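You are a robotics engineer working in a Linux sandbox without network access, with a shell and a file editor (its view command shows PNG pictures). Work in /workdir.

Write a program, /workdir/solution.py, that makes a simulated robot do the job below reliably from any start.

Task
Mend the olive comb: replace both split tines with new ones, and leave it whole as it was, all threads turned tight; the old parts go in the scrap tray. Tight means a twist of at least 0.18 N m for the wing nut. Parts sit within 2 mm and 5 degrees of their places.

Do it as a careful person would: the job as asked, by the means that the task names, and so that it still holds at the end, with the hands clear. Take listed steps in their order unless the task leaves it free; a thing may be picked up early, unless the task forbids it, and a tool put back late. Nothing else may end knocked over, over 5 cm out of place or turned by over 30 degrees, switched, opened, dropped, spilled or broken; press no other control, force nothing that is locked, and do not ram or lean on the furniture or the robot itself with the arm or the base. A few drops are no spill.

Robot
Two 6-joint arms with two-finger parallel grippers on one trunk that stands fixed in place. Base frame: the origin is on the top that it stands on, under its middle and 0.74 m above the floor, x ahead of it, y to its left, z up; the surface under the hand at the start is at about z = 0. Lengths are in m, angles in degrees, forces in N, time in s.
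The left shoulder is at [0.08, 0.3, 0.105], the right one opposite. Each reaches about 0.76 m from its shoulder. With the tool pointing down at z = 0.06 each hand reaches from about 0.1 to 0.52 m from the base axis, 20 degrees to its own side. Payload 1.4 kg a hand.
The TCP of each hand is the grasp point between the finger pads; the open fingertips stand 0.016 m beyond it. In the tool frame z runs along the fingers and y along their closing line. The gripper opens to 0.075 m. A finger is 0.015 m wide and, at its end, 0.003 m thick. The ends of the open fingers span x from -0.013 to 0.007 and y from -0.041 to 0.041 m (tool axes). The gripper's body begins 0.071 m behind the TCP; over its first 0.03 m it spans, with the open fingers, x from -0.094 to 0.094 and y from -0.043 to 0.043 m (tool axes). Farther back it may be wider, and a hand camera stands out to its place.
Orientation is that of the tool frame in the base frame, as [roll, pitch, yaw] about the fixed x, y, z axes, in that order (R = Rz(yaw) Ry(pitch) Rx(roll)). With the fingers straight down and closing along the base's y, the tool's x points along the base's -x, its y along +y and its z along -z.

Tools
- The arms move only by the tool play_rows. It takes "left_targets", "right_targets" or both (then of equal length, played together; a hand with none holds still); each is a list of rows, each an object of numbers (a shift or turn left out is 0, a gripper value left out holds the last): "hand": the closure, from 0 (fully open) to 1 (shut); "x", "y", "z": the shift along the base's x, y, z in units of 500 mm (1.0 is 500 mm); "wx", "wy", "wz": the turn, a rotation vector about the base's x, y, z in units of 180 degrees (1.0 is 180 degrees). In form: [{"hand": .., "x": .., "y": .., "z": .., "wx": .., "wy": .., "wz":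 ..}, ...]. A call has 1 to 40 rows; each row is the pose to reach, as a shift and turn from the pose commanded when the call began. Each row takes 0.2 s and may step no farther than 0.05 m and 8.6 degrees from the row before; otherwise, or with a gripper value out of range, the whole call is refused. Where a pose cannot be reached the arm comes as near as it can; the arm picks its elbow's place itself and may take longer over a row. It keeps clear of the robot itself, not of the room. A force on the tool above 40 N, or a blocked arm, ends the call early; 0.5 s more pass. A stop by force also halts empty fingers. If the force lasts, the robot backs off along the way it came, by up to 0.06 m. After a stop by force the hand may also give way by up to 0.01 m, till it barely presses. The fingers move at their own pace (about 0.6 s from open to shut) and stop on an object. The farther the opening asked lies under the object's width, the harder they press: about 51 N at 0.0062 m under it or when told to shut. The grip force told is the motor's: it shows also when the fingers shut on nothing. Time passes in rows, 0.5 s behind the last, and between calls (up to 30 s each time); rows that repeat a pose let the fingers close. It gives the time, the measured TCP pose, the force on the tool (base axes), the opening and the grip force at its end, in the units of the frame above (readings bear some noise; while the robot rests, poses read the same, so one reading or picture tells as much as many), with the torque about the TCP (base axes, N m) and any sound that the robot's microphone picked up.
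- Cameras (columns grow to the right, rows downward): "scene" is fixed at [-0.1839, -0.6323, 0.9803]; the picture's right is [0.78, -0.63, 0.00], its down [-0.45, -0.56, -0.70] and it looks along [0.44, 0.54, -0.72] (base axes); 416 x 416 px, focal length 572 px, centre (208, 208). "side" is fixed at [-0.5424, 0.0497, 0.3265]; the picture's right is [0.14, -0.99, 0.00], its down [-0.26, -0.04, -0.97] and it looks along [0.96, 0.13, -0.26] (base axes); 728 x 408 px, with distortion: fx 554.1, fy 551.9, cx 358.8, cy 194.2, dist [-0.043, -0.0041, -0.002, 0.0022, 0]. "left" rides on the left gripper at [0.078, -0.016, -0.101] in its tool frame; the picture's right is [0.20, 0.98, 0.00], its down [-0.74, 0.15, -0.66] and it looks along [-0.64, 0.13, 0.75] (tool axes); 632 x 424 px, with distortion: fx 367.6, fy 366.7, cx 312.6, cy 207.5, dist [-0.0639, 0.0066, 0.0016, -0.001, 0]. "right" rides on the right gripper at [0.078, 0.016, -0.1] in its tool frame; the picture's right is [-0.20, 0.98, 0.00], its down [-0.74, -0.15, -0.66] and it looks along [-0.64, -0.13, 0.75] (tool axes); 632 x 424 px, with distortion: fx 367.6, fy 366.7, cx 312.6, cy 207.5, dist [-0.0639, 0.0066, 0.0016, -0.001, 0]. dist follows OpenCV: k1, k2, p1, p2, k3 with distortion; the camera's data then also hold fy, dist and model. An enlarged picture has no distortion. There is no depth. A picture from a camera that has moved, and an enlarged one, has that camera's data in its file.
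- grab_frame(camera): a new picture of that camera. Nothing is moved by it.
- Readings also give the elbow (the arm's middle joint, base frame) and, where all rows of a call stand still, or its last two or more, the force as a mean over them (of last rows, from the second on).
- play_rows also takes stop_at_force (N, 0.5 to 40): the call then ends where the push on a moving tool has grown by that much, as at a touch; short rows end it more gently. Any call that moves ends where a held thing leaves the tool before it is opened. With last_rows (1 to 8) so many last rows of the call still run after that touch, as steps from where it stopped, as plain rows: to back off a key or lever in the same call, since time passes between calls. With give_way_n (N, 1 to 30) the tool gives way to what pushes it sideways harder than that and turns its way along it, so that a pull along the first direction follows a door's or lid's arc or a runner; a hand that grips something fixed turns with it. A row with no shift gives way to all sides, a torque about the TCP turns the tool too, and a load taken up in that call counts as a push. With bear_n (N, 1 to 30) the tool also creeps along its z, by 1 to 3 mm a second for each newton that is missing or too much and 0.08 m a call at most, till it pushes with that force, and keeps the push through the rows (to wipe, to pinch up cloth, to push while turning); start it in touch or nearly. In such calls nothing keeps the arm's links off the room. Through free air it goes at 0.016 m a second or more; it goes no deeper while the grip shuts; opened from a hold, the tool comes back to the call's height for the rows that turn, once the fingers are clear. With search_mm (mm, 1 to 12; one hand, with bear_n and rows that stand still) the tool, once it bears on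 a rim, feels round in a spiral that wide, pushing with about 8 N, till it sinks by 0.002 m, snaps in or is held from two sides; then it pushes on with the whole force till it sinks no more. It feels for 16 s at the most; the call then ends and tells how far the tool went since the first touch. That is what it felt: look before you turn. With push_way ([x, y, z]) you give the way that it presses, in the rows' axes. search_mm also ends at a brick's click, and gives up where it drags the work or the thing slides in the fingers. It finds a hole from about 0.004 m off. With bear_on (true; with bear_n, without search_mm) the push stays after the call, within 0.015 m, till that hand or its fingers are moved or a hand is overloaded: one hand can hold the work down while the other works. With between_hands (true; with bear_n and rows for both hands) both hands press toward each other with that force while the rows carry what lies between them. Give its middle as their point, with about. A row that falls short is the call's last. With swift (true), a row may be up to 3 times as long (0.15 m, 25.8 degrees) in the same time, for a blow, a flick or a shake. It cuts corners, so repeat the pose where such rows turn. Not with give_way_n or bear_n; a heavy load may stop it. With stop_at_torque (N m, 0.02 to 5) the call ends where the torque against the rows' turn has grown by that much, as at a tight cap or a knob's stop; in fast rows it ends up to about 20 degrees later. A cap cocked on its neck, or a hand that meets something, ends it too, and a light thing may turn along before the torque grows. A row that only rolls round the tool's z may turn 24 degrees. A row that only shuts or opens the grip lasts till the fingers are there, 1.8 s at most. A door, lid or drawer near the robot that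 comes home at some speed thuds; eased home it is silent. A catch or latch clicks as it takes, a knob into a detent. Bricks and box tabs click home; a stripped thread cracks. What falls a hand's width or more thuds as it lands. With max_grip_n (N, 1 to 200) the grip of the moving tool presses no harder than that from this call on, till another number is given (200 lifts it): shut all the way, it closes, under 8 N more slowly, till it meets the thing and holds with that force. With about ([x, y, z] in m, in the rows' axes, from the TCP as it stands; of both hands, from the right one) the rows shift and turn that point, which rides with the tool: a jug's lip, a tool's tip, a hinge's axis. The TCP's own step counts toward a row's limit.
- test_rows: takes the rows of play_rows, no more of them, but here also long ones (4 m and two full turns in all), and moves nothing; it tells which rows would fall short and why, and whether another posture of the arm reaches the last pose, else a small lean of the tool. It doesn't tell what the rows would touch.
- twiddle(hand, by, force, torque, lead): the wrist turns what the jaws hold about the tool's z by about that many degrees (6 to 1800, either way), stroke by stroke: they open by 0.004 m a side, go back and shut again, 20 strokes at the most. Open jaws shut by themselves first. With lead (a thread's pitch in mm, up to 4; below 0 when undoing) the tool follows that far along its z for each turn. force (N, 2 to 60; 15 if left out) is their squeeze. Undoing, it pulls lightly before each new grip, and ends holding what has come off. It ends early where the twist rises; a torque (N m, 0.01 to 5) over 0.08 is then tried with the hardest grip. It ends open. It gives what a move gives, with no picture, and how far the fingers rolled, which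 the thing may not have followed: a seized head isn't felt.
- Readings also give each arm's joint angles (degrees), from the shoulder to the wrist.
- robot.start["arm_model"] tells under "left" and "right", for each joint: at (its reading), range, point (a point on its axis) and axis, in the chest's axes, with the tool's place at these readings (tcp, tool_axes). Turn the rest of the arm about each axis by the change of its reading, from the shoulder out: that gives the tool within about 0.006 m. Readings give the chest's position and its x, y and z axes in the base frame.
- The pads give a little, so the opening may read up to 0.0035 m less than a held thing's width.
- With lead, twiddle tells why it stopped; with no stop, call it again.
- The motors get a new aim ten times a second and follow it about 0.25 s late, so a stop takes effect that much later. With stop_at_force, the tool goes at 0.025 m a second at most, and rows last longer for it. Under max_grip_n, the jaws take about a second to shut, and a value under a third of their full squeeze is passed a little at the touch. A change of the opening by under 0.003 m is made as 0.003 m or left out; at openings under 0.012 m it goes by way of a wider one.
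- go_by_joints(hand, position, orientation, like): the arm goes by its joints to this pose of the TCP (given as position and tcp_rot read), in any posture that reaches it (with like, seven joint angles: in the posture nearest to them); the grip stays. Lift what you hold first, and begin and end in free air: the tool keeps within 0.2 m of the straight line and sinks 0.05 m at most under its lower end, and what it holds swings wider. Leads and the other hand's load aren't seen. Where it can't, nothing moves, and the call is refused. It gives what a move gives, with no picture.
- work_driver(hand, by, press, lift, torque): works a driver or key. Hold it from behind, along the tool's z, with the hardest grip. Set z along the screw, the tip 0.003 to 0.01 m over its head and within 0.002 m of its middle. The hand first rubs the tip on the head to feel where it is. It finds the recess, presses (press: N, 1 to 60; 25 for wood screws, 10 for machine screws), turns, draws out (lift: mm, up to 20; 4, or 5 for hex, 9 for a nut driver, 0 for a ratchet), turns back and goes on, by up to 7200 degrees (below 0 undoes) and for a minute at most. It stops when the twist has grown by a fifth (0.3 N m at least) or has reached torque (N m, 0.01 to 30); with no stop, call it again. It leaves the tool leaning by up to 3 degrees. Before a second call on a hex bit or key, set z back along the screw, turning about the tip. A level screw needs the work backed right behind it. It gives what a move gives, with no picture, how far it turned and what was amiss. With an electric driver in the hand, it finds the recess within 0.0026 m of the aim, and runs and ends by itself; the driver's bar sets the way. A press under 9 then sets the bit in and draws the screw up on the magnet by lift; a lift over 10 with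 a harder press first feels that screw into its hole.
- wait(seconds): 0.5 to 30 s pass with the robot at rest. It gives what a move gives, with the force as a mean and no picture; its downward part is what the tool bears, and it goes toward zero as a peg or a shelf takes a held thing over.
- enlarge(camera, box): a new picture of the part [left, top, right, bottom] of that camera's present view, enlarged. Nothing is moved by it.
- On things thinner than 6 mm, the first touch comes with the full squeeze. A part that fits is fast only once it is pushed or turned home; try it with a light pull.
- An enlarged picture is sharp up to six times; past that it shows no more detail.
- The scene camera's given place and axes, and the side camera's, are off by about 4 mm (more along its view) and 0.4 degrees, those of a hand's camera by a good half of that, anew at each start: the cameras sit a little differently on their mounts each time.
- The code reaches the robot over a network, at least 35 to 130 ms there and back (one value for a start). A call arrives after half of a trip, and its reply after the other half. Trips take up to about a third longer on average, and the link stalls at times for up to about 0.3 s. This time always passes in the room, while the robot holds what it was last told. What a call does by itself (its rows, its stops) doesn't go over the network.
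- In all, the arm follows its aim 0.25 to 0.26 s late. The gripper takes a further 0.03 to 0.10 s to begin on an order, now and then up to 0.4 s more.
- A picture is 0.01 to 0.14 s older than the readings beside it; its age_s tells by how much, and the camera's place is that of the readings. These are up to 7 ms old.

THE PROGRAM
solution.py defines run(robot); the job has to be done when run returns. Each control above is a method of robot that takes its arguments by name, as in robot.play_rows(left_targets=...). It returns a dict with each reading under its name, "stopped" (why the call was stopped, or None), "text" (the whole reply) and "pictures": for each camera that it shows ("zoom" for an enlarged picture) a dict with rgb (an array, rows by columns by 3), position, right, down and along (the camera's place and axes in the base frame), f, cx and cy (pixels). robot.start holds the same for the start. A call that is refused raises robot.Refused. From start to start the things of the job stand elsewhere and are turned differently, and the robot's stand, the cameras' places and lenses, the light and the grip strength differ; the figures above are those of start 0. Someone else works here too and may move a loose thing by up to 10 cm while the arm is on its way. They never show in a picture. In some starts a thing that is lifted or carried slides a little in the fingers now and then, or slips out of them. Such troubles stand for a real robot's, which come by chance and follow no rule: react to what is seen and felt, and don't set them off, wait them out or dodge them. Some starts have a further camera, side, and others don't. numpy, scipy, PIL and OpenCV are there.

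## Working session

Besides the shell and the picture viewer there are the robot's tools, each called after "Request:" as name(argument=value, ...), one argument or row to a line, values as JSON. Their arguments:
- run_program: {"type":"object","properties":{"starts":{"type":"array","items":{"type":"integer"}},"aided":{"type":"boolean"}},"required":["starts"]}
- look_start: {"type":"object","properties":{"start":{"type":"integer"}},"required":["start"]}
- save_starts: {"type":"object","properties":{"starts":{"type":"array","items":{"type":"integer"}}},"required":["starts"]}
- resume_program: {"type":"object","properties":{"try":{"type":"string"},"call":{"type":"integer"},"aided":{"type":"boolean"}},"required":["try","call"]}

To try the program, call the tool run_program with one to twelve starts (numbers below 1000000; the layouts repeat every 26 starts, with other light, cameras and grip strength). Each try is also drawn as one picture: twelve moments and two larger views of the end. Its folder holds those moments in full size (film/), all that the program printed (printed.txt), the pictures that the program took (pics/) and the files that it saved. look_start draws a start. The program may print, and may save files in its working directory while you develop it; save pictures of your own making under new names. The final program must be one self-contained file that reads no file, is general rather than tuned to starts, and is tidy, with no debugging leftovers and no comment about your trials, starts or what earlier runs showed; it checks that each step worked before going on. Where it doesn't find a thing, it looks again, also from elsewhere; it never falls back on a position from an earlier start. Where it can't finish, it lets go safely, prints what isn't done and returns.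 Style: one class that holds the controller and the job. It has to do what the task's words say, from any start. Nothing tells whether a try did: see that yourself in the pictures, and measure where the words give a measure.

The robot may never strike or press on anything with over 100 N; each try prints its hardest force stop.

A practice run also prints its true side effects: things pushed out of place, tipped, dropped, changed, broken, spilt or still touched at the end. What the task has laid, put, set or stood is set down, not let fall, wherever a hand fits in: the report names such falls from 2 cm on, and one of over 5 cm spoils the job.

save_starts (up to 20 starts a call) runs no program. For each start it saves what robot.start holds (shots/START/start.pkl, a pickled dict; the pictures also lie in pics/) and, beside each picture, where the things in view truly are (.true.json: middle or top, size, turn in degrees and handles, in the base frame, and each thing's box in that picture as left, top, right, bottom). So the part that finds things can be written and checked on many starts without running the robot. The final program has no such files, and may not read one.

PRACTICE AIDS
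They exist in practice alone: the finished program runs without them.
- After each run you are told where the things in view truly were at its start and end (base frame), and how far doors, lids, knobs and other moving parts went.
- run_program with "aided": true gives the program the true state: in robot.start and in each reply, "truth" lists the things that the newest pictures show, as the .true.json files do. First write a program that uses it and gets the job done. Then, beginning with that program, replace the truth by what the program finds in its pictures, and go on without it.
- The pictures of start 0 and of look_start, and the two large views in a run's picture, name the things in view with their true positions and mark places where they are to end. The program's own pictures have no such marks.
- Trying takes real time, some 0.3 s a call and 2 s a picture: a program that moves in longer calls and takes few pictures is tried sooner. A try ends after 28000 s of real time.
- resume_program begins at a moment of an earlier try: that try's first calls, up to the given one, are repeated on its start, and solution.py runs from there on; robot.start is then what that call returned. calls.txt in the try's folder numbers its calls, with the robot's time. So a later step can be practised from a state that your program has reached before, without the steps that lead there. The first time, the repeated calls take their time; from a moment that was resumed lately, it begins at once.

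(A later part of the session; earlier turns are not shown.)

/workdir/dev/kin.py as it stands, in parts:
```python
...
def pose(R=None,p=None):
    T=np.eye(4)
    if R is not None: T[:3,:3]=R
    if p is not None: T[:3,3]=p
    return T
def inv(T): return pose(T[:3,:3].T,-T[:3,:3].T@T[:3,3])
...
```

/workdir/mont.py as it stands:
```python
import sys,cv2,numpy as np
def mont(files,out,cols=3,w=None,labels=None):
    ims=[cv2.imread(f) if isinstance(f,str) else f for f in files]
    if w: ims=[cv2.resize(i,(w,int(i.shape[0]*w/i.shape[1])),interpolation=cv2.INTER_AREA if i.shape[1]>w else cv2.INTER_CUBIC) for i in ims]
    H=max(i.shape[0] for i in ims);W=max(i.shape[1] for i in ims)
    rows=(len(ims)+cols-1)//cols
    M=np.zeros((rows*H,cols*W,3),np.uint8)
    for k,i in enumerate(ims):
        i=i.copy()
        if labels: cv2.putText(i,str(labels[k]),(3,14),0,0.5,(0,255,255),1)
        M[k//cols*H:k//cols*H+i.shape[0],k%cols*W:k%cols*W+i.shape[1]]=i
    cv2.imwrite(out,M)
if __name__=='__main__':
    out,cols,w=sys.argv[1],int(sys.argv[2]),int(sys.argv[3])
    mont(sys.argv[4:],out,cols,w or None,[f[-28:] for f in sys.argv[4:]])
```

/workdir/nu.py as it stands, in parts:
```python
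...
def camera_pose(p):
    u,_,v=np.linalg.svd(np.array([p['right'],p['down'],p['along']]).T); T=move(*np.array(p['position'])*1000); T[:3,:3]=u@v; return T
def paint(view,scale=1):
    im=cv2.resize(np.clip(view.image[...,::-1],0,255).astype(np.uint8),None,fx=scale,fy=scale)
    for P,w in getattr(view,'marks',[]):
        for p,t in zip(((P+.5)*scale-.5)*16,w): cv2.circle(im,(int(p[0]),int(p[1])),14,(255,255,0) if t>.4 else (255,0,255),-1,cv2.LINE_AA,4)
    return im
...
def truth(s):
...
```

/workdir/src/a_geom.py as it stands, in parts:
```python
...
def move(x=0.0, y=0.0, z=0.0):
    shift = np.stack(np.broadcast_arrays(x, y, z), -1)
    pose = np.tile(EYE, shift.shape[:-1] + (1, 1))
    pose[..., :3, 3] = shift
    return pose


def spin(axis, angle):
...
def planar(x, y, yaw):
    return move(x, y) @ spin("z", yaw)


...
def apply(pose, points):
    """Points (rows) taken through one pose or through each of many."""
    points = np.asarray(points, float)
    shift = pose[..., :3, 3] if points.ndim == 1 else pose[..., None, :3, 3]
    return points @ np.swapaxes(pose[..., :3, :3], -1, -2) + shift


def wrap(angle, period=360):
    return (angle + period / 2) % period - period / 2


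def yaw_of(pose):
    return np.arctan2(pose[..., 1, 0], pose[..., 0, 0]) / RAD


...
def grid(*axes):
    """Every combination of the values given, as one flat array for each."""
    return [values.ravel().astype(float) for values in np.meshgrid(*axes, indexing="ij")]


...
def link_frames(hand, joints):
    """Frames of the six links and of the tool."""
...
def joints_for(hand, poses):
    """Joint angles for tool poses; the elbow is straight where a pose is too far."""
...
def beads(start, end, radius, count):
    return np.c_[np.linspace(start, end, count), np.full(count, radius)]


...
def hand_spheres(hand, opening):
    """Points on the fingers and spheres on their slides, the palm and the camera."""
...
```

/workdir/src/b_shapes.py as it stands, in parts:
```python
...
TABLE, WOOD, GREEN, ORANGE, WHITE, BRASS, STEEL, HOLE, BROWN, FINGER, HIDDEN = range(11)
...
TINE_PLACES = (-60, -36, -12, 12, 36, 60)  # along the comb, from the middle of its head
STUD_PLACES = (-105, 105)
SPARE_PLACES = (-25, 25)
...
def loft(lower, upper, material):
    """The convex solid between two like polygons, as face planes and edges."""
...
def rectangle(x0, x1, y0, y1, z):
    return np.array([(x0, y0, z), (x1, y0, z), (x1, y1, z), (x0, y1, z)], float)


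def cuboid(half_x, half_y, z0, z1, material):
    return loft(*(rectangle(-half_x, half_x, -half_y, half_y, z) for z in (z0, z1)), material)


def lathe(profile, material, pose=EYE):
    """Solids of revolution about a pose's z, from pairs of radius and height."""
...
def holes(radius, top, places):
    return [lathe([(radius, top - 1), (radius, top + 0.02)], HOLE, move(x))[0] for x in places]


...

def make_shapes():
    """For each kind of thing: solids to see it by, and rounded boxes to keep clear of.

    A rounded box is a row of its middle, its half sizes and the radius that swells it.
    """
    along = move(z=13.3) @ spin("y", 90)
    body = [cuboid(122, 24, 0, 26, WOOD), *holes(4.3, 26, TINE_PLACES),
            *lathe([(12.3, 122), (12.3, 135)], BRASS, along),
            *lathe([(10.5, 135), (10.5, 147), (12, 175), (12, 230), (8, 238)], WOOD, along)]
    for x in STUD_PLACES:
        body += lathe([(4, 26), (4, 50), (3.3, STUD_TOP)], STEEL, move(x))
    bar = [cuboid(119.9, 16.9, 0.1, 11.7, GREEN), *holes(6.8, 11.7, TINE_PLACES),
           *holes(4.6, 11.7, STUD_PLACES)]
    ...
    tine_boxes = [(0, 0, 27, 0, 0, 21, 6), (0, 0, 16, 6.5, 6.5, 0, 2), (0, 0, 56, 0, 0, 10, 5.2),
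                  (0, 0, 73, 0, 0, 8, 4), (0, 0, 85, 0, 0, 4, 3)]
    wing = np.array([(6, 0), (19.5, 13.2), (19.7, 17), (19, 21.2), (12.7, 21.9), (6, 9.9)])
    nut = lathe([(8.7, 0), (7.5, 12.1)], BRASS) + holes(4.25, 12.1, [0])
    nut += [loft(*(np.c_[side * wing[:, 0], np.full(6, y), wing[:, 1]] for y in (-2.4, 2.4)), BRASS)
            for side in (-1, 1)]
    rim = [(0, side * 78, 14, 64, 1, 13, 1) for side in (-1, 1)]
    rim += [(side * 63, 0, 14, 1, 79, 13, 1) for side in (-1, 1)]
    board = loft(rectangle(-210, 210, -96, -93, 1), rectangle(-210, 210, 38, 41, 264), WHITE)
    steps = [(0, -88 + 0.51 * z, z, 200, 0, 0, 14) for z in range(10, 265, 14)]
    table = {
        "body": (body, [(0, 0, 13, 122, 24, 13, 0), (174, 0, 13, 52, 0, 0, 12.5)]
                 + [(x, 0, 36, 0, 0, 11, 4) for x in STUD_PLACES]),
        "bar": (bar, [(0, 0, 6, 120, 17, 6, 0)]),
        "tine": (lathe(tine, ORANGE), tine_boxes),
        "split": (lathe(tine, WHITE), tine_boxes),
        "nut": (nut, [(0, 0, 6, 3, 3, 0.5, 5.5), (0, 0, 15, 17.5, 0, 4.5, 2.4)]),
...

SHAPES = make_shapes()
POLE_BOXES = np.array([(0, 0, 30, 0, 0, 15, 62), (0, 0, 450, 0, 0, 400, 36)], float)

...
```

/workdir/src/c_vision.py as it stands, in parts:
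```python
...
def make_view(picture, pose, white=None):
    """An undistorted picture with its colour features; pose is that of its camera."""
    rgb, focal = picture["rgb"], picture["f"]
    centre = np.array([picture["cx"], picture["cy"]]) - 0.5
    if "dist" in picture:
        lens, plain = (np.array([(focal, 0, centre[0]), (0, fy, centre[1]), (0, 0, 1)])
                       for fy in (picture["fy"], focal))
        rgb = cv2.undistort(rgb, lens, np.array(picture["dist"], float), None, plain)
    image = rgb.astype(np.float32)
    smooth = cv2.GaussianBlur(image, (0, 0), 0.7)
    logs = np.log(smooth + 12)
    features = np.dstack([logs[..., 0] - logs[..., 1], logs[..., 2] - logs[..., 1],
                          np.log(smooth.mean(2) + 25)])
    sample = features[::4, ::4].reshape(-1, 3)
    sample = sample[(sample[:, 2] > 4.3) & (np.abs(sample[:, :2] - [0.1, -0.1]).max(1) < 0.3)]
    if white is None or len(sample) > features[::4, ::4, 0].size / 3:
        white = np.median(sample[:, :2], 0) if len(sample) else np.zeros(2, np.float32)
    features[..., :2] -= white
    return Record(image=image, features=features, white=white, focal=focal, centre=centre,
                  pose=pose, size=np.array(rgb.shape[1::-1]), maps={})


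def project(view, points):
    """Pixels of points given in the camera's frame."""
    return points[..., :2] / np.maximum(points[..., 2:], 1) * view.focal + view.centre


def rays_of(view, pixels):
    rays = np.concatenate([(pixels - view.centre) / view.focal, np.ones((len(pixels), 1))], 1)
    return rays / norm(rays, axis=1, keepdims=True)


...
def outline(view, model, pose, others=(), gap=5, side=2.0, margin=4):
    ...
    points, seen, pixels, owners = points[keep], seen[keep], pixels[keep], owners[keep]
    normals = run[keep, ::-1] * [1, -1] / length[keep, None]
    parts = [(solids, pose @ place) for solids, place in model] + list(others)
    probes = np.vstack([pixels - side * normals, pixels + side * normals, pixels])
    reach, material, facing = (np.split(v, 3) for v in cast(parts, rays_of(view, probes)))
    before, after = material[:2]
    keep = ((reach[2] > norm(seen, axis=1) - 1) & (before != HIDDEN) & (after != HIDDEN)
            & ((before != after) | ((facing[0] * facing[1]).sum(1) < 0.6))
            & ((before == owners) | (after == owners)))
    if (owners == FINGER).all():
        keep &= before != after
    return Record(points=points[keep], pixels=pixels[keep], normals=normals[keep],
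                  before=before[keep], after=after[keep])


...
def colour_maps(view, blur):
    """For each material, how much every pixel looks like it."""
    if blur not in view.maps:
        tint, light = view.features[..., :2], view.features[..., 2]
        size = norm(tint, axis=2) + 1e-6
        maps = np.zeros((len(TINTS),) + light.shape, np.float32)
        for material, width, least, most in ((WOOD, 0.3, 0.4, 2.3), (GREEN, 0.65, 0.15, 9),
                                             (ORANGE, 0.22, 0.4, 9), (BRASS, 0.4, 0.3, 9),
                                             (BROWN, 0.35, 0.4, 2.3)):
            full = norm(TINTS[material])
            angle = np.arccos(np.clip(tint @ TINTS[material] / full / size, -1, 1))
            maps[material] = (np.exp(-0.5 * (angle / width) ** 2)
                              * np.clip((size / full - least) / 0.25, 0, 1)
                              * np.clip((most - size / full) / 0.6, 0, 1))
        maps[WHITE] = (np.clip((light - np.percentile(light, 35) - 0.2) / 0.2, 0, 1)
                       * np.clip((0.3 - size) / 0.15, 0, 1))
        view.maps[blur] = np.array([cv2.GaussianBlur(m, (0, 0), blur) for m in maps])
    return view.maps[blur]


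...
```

```bash
cd /workdir && python3 - <<'EOF'
import re
p='src/b_shapes.py'; s=open(p).read()
s=s.replace('''def make_shapes():
    """For each kind of thing: solids to see it by, and rounded boxes to keep clear of.

    A rounded box is a row of its middle, its half sizes and the radius that swells it.
    """''','''def border(half_x, half_y):
    along = np.linspace(-0.9, 0.9, 7)
    sides = [np.c_[along * half_x, np.full(7, half_y)], np.c_[np.full(7, half_x), along * half_y]]
    return np.vstack(sides + [-side for side in sides])


def probes(inside, outside, material, weight, pose):
    """Rows of a point, a material and how much it counts for or against a thing to see it there."""
    return np.vstack([np.c_[apply(pose, np.c_[points, np.zeros(len(points))]),
                            np.full((len(points), 2), (material, share * weight / len(points)))]
                      for points, share in ((inside, 1), (outside, -1))])


def patch(half_x, half_y, around, material, weight, pose):
    inside = np.stack(grid(np.linspace(-0.9, 0.9, 7), np.linspace(-0.8, 0.8, 4)), -1)
    return probes(inside * [half_x, half_y], border(half_x + around, half_y + around),
                  material, weight, pose)


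def make_shapes():
    """For each kind of thing: solids to see it by, boxes to keep clear of, probes to find it by.

    A box is a row of its middle, its half sizes and a radius that swells and rounds it.
    """''')
a=s.index('    board = loft('); b=s.index('SHAPES = make_shapes()')
s=s[:a]+'''    board = loft(rectangle(-210, 210, -97, -94, 1), rectangle(-210, 210, 52, 55, 264), WHITE)
    steps = [(0, -86 + 0.567 * z, z, 200, 0, 0, 12) for z in range(8, 265, 12)]
    upright = move(z=52) @ spin("y", 90)
    table = {
        "body": (body, [(0, 0, 13, 122, 24, 13, 0), (174, 0, 13, 52, 0, 0, 12.5)]
                 + [(x, 0, 36, 0, 0, 11, 4) for x in STUD_PLACES],
                 np.vstack([patch(122, 24, 16, WOOD, 0.6, move(z=18)),
                            patch(50, 8, 16, WOOD, 1, move(187, 0, 15))])),
        "bar": (bar, [(0, 0, 6, 120, 17, 6, 0)], patch(120, 17, 12, GREEN, 2, move(z=11))),
        "tine": (lathe(tine, ORANGE), tine_boxes, patch(34, 2, 11, ORANGE, 0.4, upright)),
        "split": (lathe(tine, WHITE), tine_boxes, patch(34, 2, 11, WHITE, 0.2, upright)),
        "nut": (nut, [(0, 0, 6, 3, 3, 0.5, 5.5), (0, 0, 15, 17.5, 0, 4.5, 2.4)],
                patch(15, 3, 13, BRASS, 0.2, move(z=12))),
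        "block": ([cuboid(50, 20, 0, 22, BROWN), *holes(4.3, 22, SPARE_PLACES)],
                  [(0, 0, 11, 50, 20, 11, 0)], patch(50, 20, 16, BROWN, 0.6, move(z=18))),
        "tray": ([cuboid(64.5, 79.5, 27, 28, STEEL)], rim + [(0, 0, 2, 64, 79, 2, 0)],
                 probes(border(63, 78), np.vstack([border(30, 45), border(92, 107)]),
                        STEEL, 1, move(z=27))),
        "leaflet": ([board], steps + [(0, 30, 50, 210, 67, 50, 0), (0, 78, 130, 210, 19, 130, 0)],
                    patch(210, 151, 18, WHITE, 1, move(0, -22, 132) @ spin("x", 60.5))),
    }
    return {kind: Record(solids=solids, boxes=np.array(boxes, float), probes=points)
            for kind, (solids, boxes, points) in table.items()}


'''+s[b:]
s=s.replace('''POLE_BOXES = np.array([(0, 0, 30, 0, 0, 15, 62), (0, 0, 450, 0, 0, 400, 36)], float)''','''POLE = np.vstack([beads((0, 0, 5), (0, 0, 45), 64, 2), beads((0, 0, 90), (-380, 0, 900), 42, 22)])
PLATES = np.array([(60, 300 * side, 0, 40, 104, 5, 0) for side in (-1, 1)], float)''')
open(p,'w').write(s)

p='src/c_vision.py'; s=open(p).read()
s=s.replace('''pose=pose, size=np.array(rgb.shape[1::-1]), maps={})
''','''pose=pose, size=np.array(rgb.shape[1::-1]), maps={},
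                  shown=np.ones(rgb.shape[:2], np.uint8))


def hide(view, spheres):
    """Mark the pixels that these spheres cover as telling nothing."""
    seen = apply(inv(view.pose), spheres[:, :3])
    for point, radius in zip(seen, spheres[:, 3]):
        if point[2] > radius + 20:
            size = max(radius, 5) * view.focal * norm(point) / point[2] ** 2
            cv2.circle(view.shown, project(view, point).astype(int).tolist(), int(size) + 1, 0, -1)
''')
s=s.replace('''            & ((before == owners) | (after == owners)))
''','''            & ((before == owners) | (after == owners)))
    keep &= view.shown[tuple(np.clip(pixels, 0, view.size - 1).astype(int).T[::-1])] > 0
''')
s=s.replace('''        view.maps[blur] = np.array([cv2.GaussianBlur(m, (0, 0), blur) for m in maps])''','''        steps = np.hypot(cv2.Sobel(light, -1, 1, 0), cv2.Sobel(light, -1, 0, 1))
        maps[STEEL] = np.clip(steps / 0.5 - 0.2, 0, 1) * np.clip((0.4 - size) / 0.15, 0, 1)
        view.maps[blur] = np.array([cv2.GaussianBlur(m, (0, 0), blur) for m in maps])''')
s+='''

def locate(view, points, allowed, rng, count=5):
    """The places on the table, as (x, y, yaw), where probes best match a picture, and the scores."""
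    maps = colour_maps(view, 1.5 if view.pose[2, 3] > 600 else 3)
    materials, weights, to_camera = points[:, 3].astype(int), points[:, 4], inv(view.pose)

    def scores(places):
        seen = apply(to_camera @ planar(*places.T), points[:, :3])
        at = np.rint(project(view, seen)).astype(int)
        x, y = np.moveaxis(np.clip(at, 0, view.size - 1), -1, 0)
        known = ((at >= 0) & (at < view.size)).all(2) & (seen[..., 2] > 40) & (view.shown[y, x] > 0)
        return np.where(known, maps[materials, y, x], 0.25) @ weights

    # Each try lays one probe, turned at random, on a pixel of its colour.
    tries = []
    for material in np.unique(materials):
        odds = ((maps[material] * view.shown).astype(float) ** 2).ravel() + 1e-9
        y, x = np.unravel_index(rng.choice(len(odds), 9000, p=odds / odds.sum()), view.shown.shape)
        rays = rays_of(view, np.c_[x, y]) @ view.pose[:3, :3].T
        probe = rng.choice(points[(materials == material) & (weights > 0), :3], len(x))
        reach = (probe[:, 2] - view.pose[2, 3]) / np.minimum(rays[:, 2], -1e-3)
        yaw = rng.uniform(-180, 180, len(x))
        origin = (view.pose[:3, 3] + reach[:, None] * rays
                  - (spin("z", yaw)[:, :3, :3] @ probe[..., None])[..., 0])
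        tries.append(np.c_[origin[:, :2], yaw])
    tries = np.vstack(tries)
    tries = tries[allowed(tries)]
    size = norm(points[:, :2], axis=1).max()
    scale = np.array([1, 1, 1.5 / size / RAD]) * (4 + size / 15)
    found, first = [], scores(tries) if len(tries) else []
    while len(tries) and len(found) < 3 * count:
        place = tries[first.argmax()]
        apart = norm(np.c_[tries[:, :2] - place[:2], wrap(tries[:, 2] - place[2])] / scale, axis=1)
        tries, first = tries[apart > 3], first[apart > 3]
        for width in (1, 0.7, 0.4, 0.2):
            near = np.vstack([place, place + rng.normal(0, width, (50, 3)) * scale])
            merit = scores(near)
            place = near[merit.argmax()]
        found.append((merit.max(), place))
    best = []
    for merit, place in sorted(found, key=lambda item: -item[0]):
        if all(norm(np.r_[place[:2] - other[:2], wrap(place[2] - other[2])] / scale) > 1.5
               for _, other in best):
            best.append((merit, place))
    return best[:count]
'''
open(p,'w').write(s)
EOF
cat > t4.py <<'EOF'
from nu import *
rng=np.random.default_rng(0)
def rp(st,h):
    T=move(*np.array(st[h+'_position'])*1000); T[:3,:3]=Rotation.from_euler('xyz',st[h+'_tcp_rot'],degrees=True).as_matrix(); return T
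def arm_spheres(h,q):
    return np.vstack([np.c_[apply(f,s[:,:3]),s[:,3]] for f,s in zip(link_frames(h,q),LINK_SPHERES+[hand_spheres(h,75)])])
def comp(parts): return np.vstack([np.c_[apply(T,SHAPES[k].probes[:,:3]),SHAPES[k].probes[:,3:]] for k,T in parts])
M={'leaflet':[('leaflet',EYE)],'tray':[('tray',EYE)],'block':[('block',EYE)]+[('tine',move(x,0,8)) for x in SPARE_PLACES],
   'body':[('body',EYE),('bar',move(z=30))]+[('tine',move(x,0,12)) for x in TINE_PLACES]}
cam=sys.argv[1]; ims=[]
for s in range(26):
    d=pickle.load(open(f'shots/{s}/start.pkl','rb'))
    if cam not in d['pictures']: continue
    p=d['pictures'][cam]; v=make_view(p,camera_pose(p)); T=truth(s)
    for h in SIDES:
        if h!=cam: hide(v,arm_spheres(h,joints_for(h,rp(d,h))))
    hide(v,POLE); out=[]; t0=time.time()
    for k in ('leaflet','body','block','tray'):
        def allowed(P):
            ok=(P[:,0]>-50)&(P[:,0]<950)&(abs(P[:,1])<900)
            if k=='leaflet': ok&=(np.cos((P[:,2]+90)*RAD)*(P[:,0]+100)+np.sin((P[:,2]+90)*RAD)*P[:,1])>0
            return ok
        R=locate(v,comp(M[k]),allowed,rng); per=180 if k in('block','tray') else 360
        good=[norm(pl[:2]-T[k][:2,3])<25 and abs(wrap(pl[2]-yaw_of(T[k]),per))<12 for m,pl in R]
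        g=[m for (m,pl),o in zip(R,good) if o]; b=[m for (m,pl),o in zip(R,good) if not o]
        out.append('%s %.2f/%.2f%s'%(k[:2],g[0] if g else 0,b[0] if b else 0,' ' if good and good[0] else '!'))
        if k=='leaflet':
            c=SHAPES[k].solids[0].starts; cv2.fillConvexPoly(v.shown,cv2.convexHull(project(v,apply(inv(v.pose)@T[k],c)).astype(np.int32)),0)
    print(s,*out,'%.1f'%(time.time()-t0))
    im=paint(v); im[v.shown==0]//=2; ims.append(im)
mont(ims[:12],'v/a.png',4)
EOF
python3 t4.py scene
```

```text
0 le 0.69/0.62  bo 2.02/1.31  bl 0.00/0.38! tr 0.56/0.44  1.8
1 le 0.92/0.64  bo 2.91/2.03  bl 0.84/0.51  tr 0.32/0.32  1.4
2 le 0.74/0.65  bo 2.44/1.60  bl 0.71/0.47  tr 0.71/0.41  1.2
3 le 0.93/0.64  bo 3.02/2.05  bl 0.00/0.38! tr 0.88/0.43  1.4
4 le 0.84/0.69  bo 2.90/1.89  bl 0.91/0.54  tr 0.54/0.48  1.4
5 le 0.68/0.58  bo 3.12/2.16  bl 0.00/0.48! tr 0.79/0.37  1.7
6 le 0.93/0.62  bo 3.17/2.30  bl 0.97/0.56  tr 0.89/0.42  1.7
7 le 0.60/0.47  bo 2.27/1.70  bl 0.00/0.42! tr 0.87/0.44  1.2
8 le 0.94/0.59  bo 2.47/1.57  bl 0.93/0.54  tr 0.78/0.62  1.2
9 le 0.96/0.64  bo 2.76/1.88  bl 0.68/0.48  tr 0.83/0.40  1.4
10 le 0.89/0.57  bo 2.16/1.32  bl 0.55/0.44  tr 0.00/0.88! 1.2
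11 le 0.70/0.66  bo 2.83/1.85  bl 0.91/0.57  tr 0.38/0.32  1.7
12 le 0.93/0.60  bo 3.19/2.26  bl 0.90/0.57  tr 0.72/0.37  1.5
13 le 0.70/0.55  bo 1.66/1.12  bl 0.51/0.31  tr 0.80/0.42  1.2
14 le 0.68/0.58  bo 2.91/2.00  bl 0.90/0.53  tr 0.84/0.39  1.6
15 le 0.79/0.62  bo 1.62/1.51  bl 0.72/0.48  tr 0.73/0.36  1.3
16 le 0.89/0.53  bo 2.87/1.96  bl 0.90/0.51  tr 0.51/0.44  1.5
17 le 0.76/0.69  bo 2.70/1.70  bl 0.55/0.44  tr 0.49/0.39  1.3
18 le 0.87/0.64  bo 2.68/1.93  bl 0.74/0.48  tr 0.75/0.63  1.5
19 le 0.87/0.59  bo 2.79/1.82  bl 0.92/0.52  tr 0.00/0.32! 1.4
20 le 0.00/0.93! bo 2.64/1.80  bl 0.72/0.48  tr 0.00/0.35! 1.3
21 le 0.84/0.58  bo 2.14/1.28  bl 0.22/0.22  tr 0.86/0.45  1.5
22 le 0.91/0.55  bo 2.78/1.92  bl 0.83/0.49  tr 0.78/0.60  1.3
23 le 0.59/0.58  bo 2.88/1.94  bl 0.81/0.52  tr 0.00/0.34! 1.3
24 le 0.82/0.53  bo 2.11/1.28  bl 0.00/0.26! tr 0.89/0.49  1.5
25 le 0.90/0.70  bo 2.94/2.08  bl 0.87/0.54  tr 0.81/0.44  1.4
```

View /workdir/v/a.png

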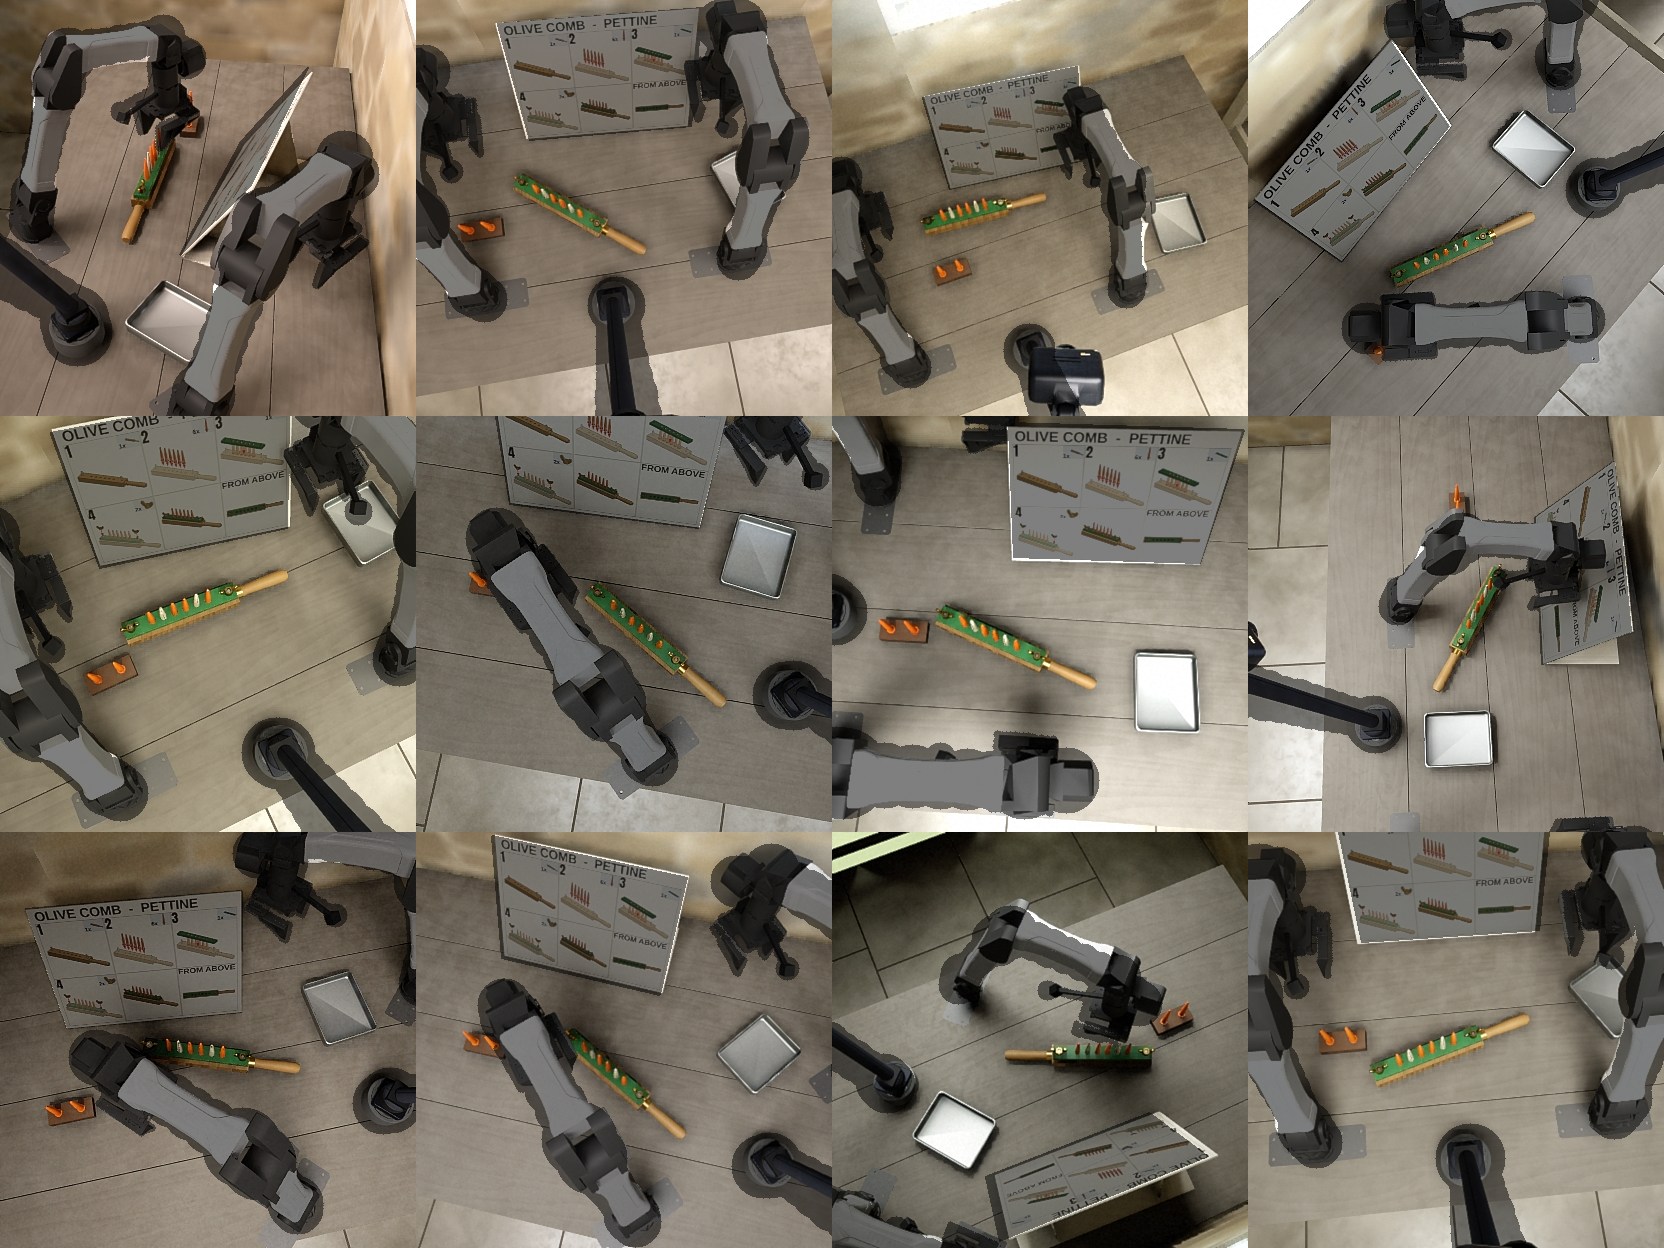

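```bash
cd /workdir && for r in 015 016 017; do echo == $r; grep -v "^  fine\|see q\|     dq" runs/${r}_start24/log.txt | grep -v "truth wing nut \[0.2[0-9]*, 0.3\|olive" | sed 's/ H \[[^]]*\]//' | cut -c1-150 | head -30; done
```

```text
== 015
tight t 21.8 err [ 0.8 -2.1  0.4] [-0.3  0.1  1.1] F [0.7, -2.3, 0.2] M [-0.1, -0.09, 0.21] w 0.0158 49.9
    truth wing nut [0.306, 0.354, 0.053] -101.0 0
    truth wing nut [0.263, 0.148, 0.053] -147.0 0
40.978575742962896 -45.47425872153757
-57 t 37.0 err [-0.3  1.2  0. ] [0.1 0.4 1.1] F [-2.0, 1.7, -1.0] M [-0.06, -0.07, 0.1] w 0.0158 50.3
    truth wing nut [0.309, 0.354, 0.053] -102.0 0
    truth wing nut [0.262, 0.149, 0.053] -149.0 0
-69 t 38.5 err [0.3 1.3 0.1] [-0.2  0.   1. ] F [-2.4, 3.6, -0.7] M [-0.25, -0.05, 0.14] w 0.0152 49.7
    truth wing nut [0.321, 0.351, 0.053] -105.0 0
    truth wing nut [0.263, 0.149, 0.053] -152.0 0
-81 t 39.9 err [0.9 0.3 0.4] [-0.4 -0.2  1.6] F [-0.2, -1.4, 0.6] M [0.08, -0.04, 0.17] w 0.0152 50.2
    truth wing nut [0.358, 0.336, 0.053] -116.0 0
    truth wing nut [0.263, 0.149, 0.053] -163.0 0
-93 t 41.4 err [-0.3  1.4  0.1] [-0.2  0.   1.3] F [-1.4, 1.8, -0.5] M [-0.08, 0.07, 0.12] w 0.0152 49.8
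    truth wing nut [0.393, 0.314, 0.053] -127.0 0
    truth wing nut [0.263, 0.149, 0.053] -174.0 0
-105 t 42.8 err [ 0.9  1.9 -0. ] [-0.1 -0.   1.6] F [-1.4, 2.4, 0.4] M [-0.08, 0.01, 0.18] w 0.0152 49.7
    truth wing nut [0.422, 0.287, 0.053] -138.0 0
    truth wing nut [0.263, 0.15, 0.053] 175.0 0
-117 t 44.2 err [-0.3  0.5  0.1] [-0.1  0.1  1.4] F [-0.9, 1.8, -1.3] M [-0.12, 0.05, 0.2] w 0.0152 49.7
    truth wing nut [0.445, 0.254, 0.053] -149.0 0
    truth wing nut [0.263, 0.149, 0.053] 164.0 0
-129 t 45.7 err [ 1.6 -0.6 -0. ] [-0.3  0.   1.4] F [0.0, -0.1, -0.1] M [-0.12, 0.08, 0.16] w 0.0152 49.9
    truth wing nut [0.462, 0.216, 0.053] -160.0 0
    truth wing nut [0.264, 0.148, 0.053] 152.0 0
-141 t 47.1 err [ 2.8 -1.1 -0.1] [-0.3 -0.   1.8] F [3.1, 0.5, 0.1] M [-0.02, 0.02, 0.2] w 0.0152 49.8
    truth wing nut [0.472, 0.178, 0.053] -171.0 0
    truth wing nut [0.265, 0.147, 0.053] 142.0 0
-153 t 48.6 err [ 2.1 -0.9 -0.1] [-0.1 -0.   2. ] F [2.8, -1.2, 0.1] M [-0.05, 0.01, 0.23] w 0.0152 50.0
    truth wing nut [0.475, 0.138, 0.053] 179.0 0
== 016
0 t 36.8 err [ 1.4 -0.8  2.3] [-0.4 -0.3  0.1] F [-2.3, 1.5, 0.2] M [0.05, 0.02, -0.02] w 0.0161 50.5
press t 39.0 err [ 1.7 -0.8  7.2] [-0.4 -0.4  0.1] F [0.2, 0.5, 3.8] M [0.1, 0.03, 0.05] w 0.0161 50.4
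press t 41.1 err [ 1.8 -0.6 11.9] [-0.5 -0.5  0.2] F [1.7, -0.4, 10.1] M [0.23, 0.05, 0.08] w 0.0161 50.2
press t 43.2 err [ 1.7 -0.7 16.7] [-0.5 -0.4  0.1] F [2.5, 0.4, 13.0] M [0.2, 0.11, 0.04] w 0.0161 50.2
    truth wing nut [0.306, 0.354, 0.053] -101.0 0
    truth wing nut [0.262, 0.148, 0.053] -147.0 0
-8 t 45.6 err [ 1.8 -0.9 16. ] [-1.2 -0.6  2. ] F [-1.4, 0.9, 10.5] M [0.24, 0.21, 0.11] w 0.0161 49.7
    truth wing nut [0.306, 0.354, 0.053] -101.0 0
    truth wing nut [0.262, 0.148, 0.053] -148.0 0
-16 t 48.0 err [ 2.1 -0.9 15.5] [-1.4 -0.7  1.1] F [0.9, 0.9, 11.6] M [0.34, 0.23, 0.02] w 0.0155 49.7
    truth wing nut [0.306, 0.354, 0.053] -101.0 0
    truth wing nut [0.262, 0.148, 0.053] -148.0 0
-24 t 50.4 err [ 2.  -1.  15.2] [-1.6 -1.   2.8] F [0.1, 0.7, 11.6] M [0.33, 0.15, 0.24] w 0.0152 49.7
    truth wing nut [0.306, 0.354, 0.053] -101.0 0
    truth wing nut [0.262, 0.148, 0.053] -149.0 0
-32 t 52.8 err [ 3.  -1.1 15.2] [-1.5 -1.   3.2] F [0.8, 1.8, 11.2] M [0.28, 0.14, 0.29] w 0.0152 50.0
    truth wing nut [0.311, 0.352, 0.053] -102.0 0
    truth wing nut [0.262, 0.148, 0.053] -157.0 0
-40 t 55.2 err [ 3.5 -4.3 15. ] [-1.7 -1.4  2.8] F [-0.8, 0.2, 9.3] M [0.24, 0.21, 0.29] w 0.0152 50.0
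    truth wing nut [0.338, 0.341, 0.053] -110.0 0
    truth wing nut [0.263, 0.145, 0.053] -165.0 0
-48 t 57.6 err [ 3.9 -7.  15.2] [-2.3 -1.5  2.8] F [-0.5, -0.7, 9.4] M [0.3, 0.2, 0.31] w 0.0155 50.3
    truth wing nut [0.361, 0.328, 0.053] -117.0 0
    truth wing nut [0.262, 0.142, 0.053] -173.0 0
-56 t 60.0 err [ 3.9 -9.4 15. ] [-2.8 -1.5  3.1] F [-0.1, -1.2, 8.5] M [0.28, 0.12, 0.3] w 0.0155 50.4
    truth wing nut [0.381, 0.313, 0.053] -124.0 0
    truth wing nut [0.262, 0.14, 0.053] 180.0 0
-64 t 62.4 err [  3.5 -10.8  14.8] [-3.2 -1.3  3. ] F [-1.0, -0.8, 8.3] M [0.25, 0.07, 0.32] w 0.0155 50.2
    truth wing nut [0.399, 0.297, 0.053] -130.0 0
    truth wing nut [0.261, 0.139, 0.053] 172.0 0
== 017
lifted t 206.6 err [-2.   0.7 -6.5] [ 0.2  0.7 -0.3] F [-2.2, 2.5, -4.4] M [-0.15, -0.01, -0.01] w 0.0161 49.9
    truth wing nut [0.258, 0.145, 0.06] 111.0 0
== total 1658 z 47.2 hand rose 2.0 comb rose 1.4
```

```bash
cd /workdir && grep "     dq" runs/016_start24/log.txt | cut -c1-150 | head -9; grep "     dq" runs/01[1-4]_start24/log.txt runs/02*/log.txt| head -5
```

```text
     dq [-0.13  0.28  0.26 -0.02  0.23 -0.07] tau [ 0.07 -0.11 -0.84 -0.7  -0.06 -0.13]
     dq [-0.11  0.59  1.12 -1.14  0.14 -0.05] tau [-0.18  0.81  0.77 -0.15 -0.01  0.04]
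     dq [-0.2   1.01  1.81 -2.16  0.19 -0.03] tau [-0.26  2.27  2.66  0.09  0.14  0.14]
     dq [-0.21  1.31  2.63 -3.33  0.28 -0.14] tau [-0.51  2.92  3.38  0.08  0.14  0.1 ]
     dq [-0.64  1.96  1.73 -2.54  0.73  1.34] tau [-0.07  2.07  1.55 -0.89  0.28  0.07]
     dq [-0.68  1.87  1.7  -2.26  0.89  0.4 ] tau [-0.34  2.35  2.29 -0.54  0.03  0.02]
     dq [-0.85  2.43  1.08 -1.76  0.82  1.93] tau [-0.4   2.4   2.16 -0.63  0.06  0.23]
     dq [-0.96  2.2   1.33 -1.83  0.74  2.31] tau [-0.78  2.35  2.07 -0.63 -0.18  0.23]
     dq [-0.43  2.05  1.51 -1.42  0.66  2.43] tau [-0.2   1.86  1.45 -0.76  0.17  0.31]
```

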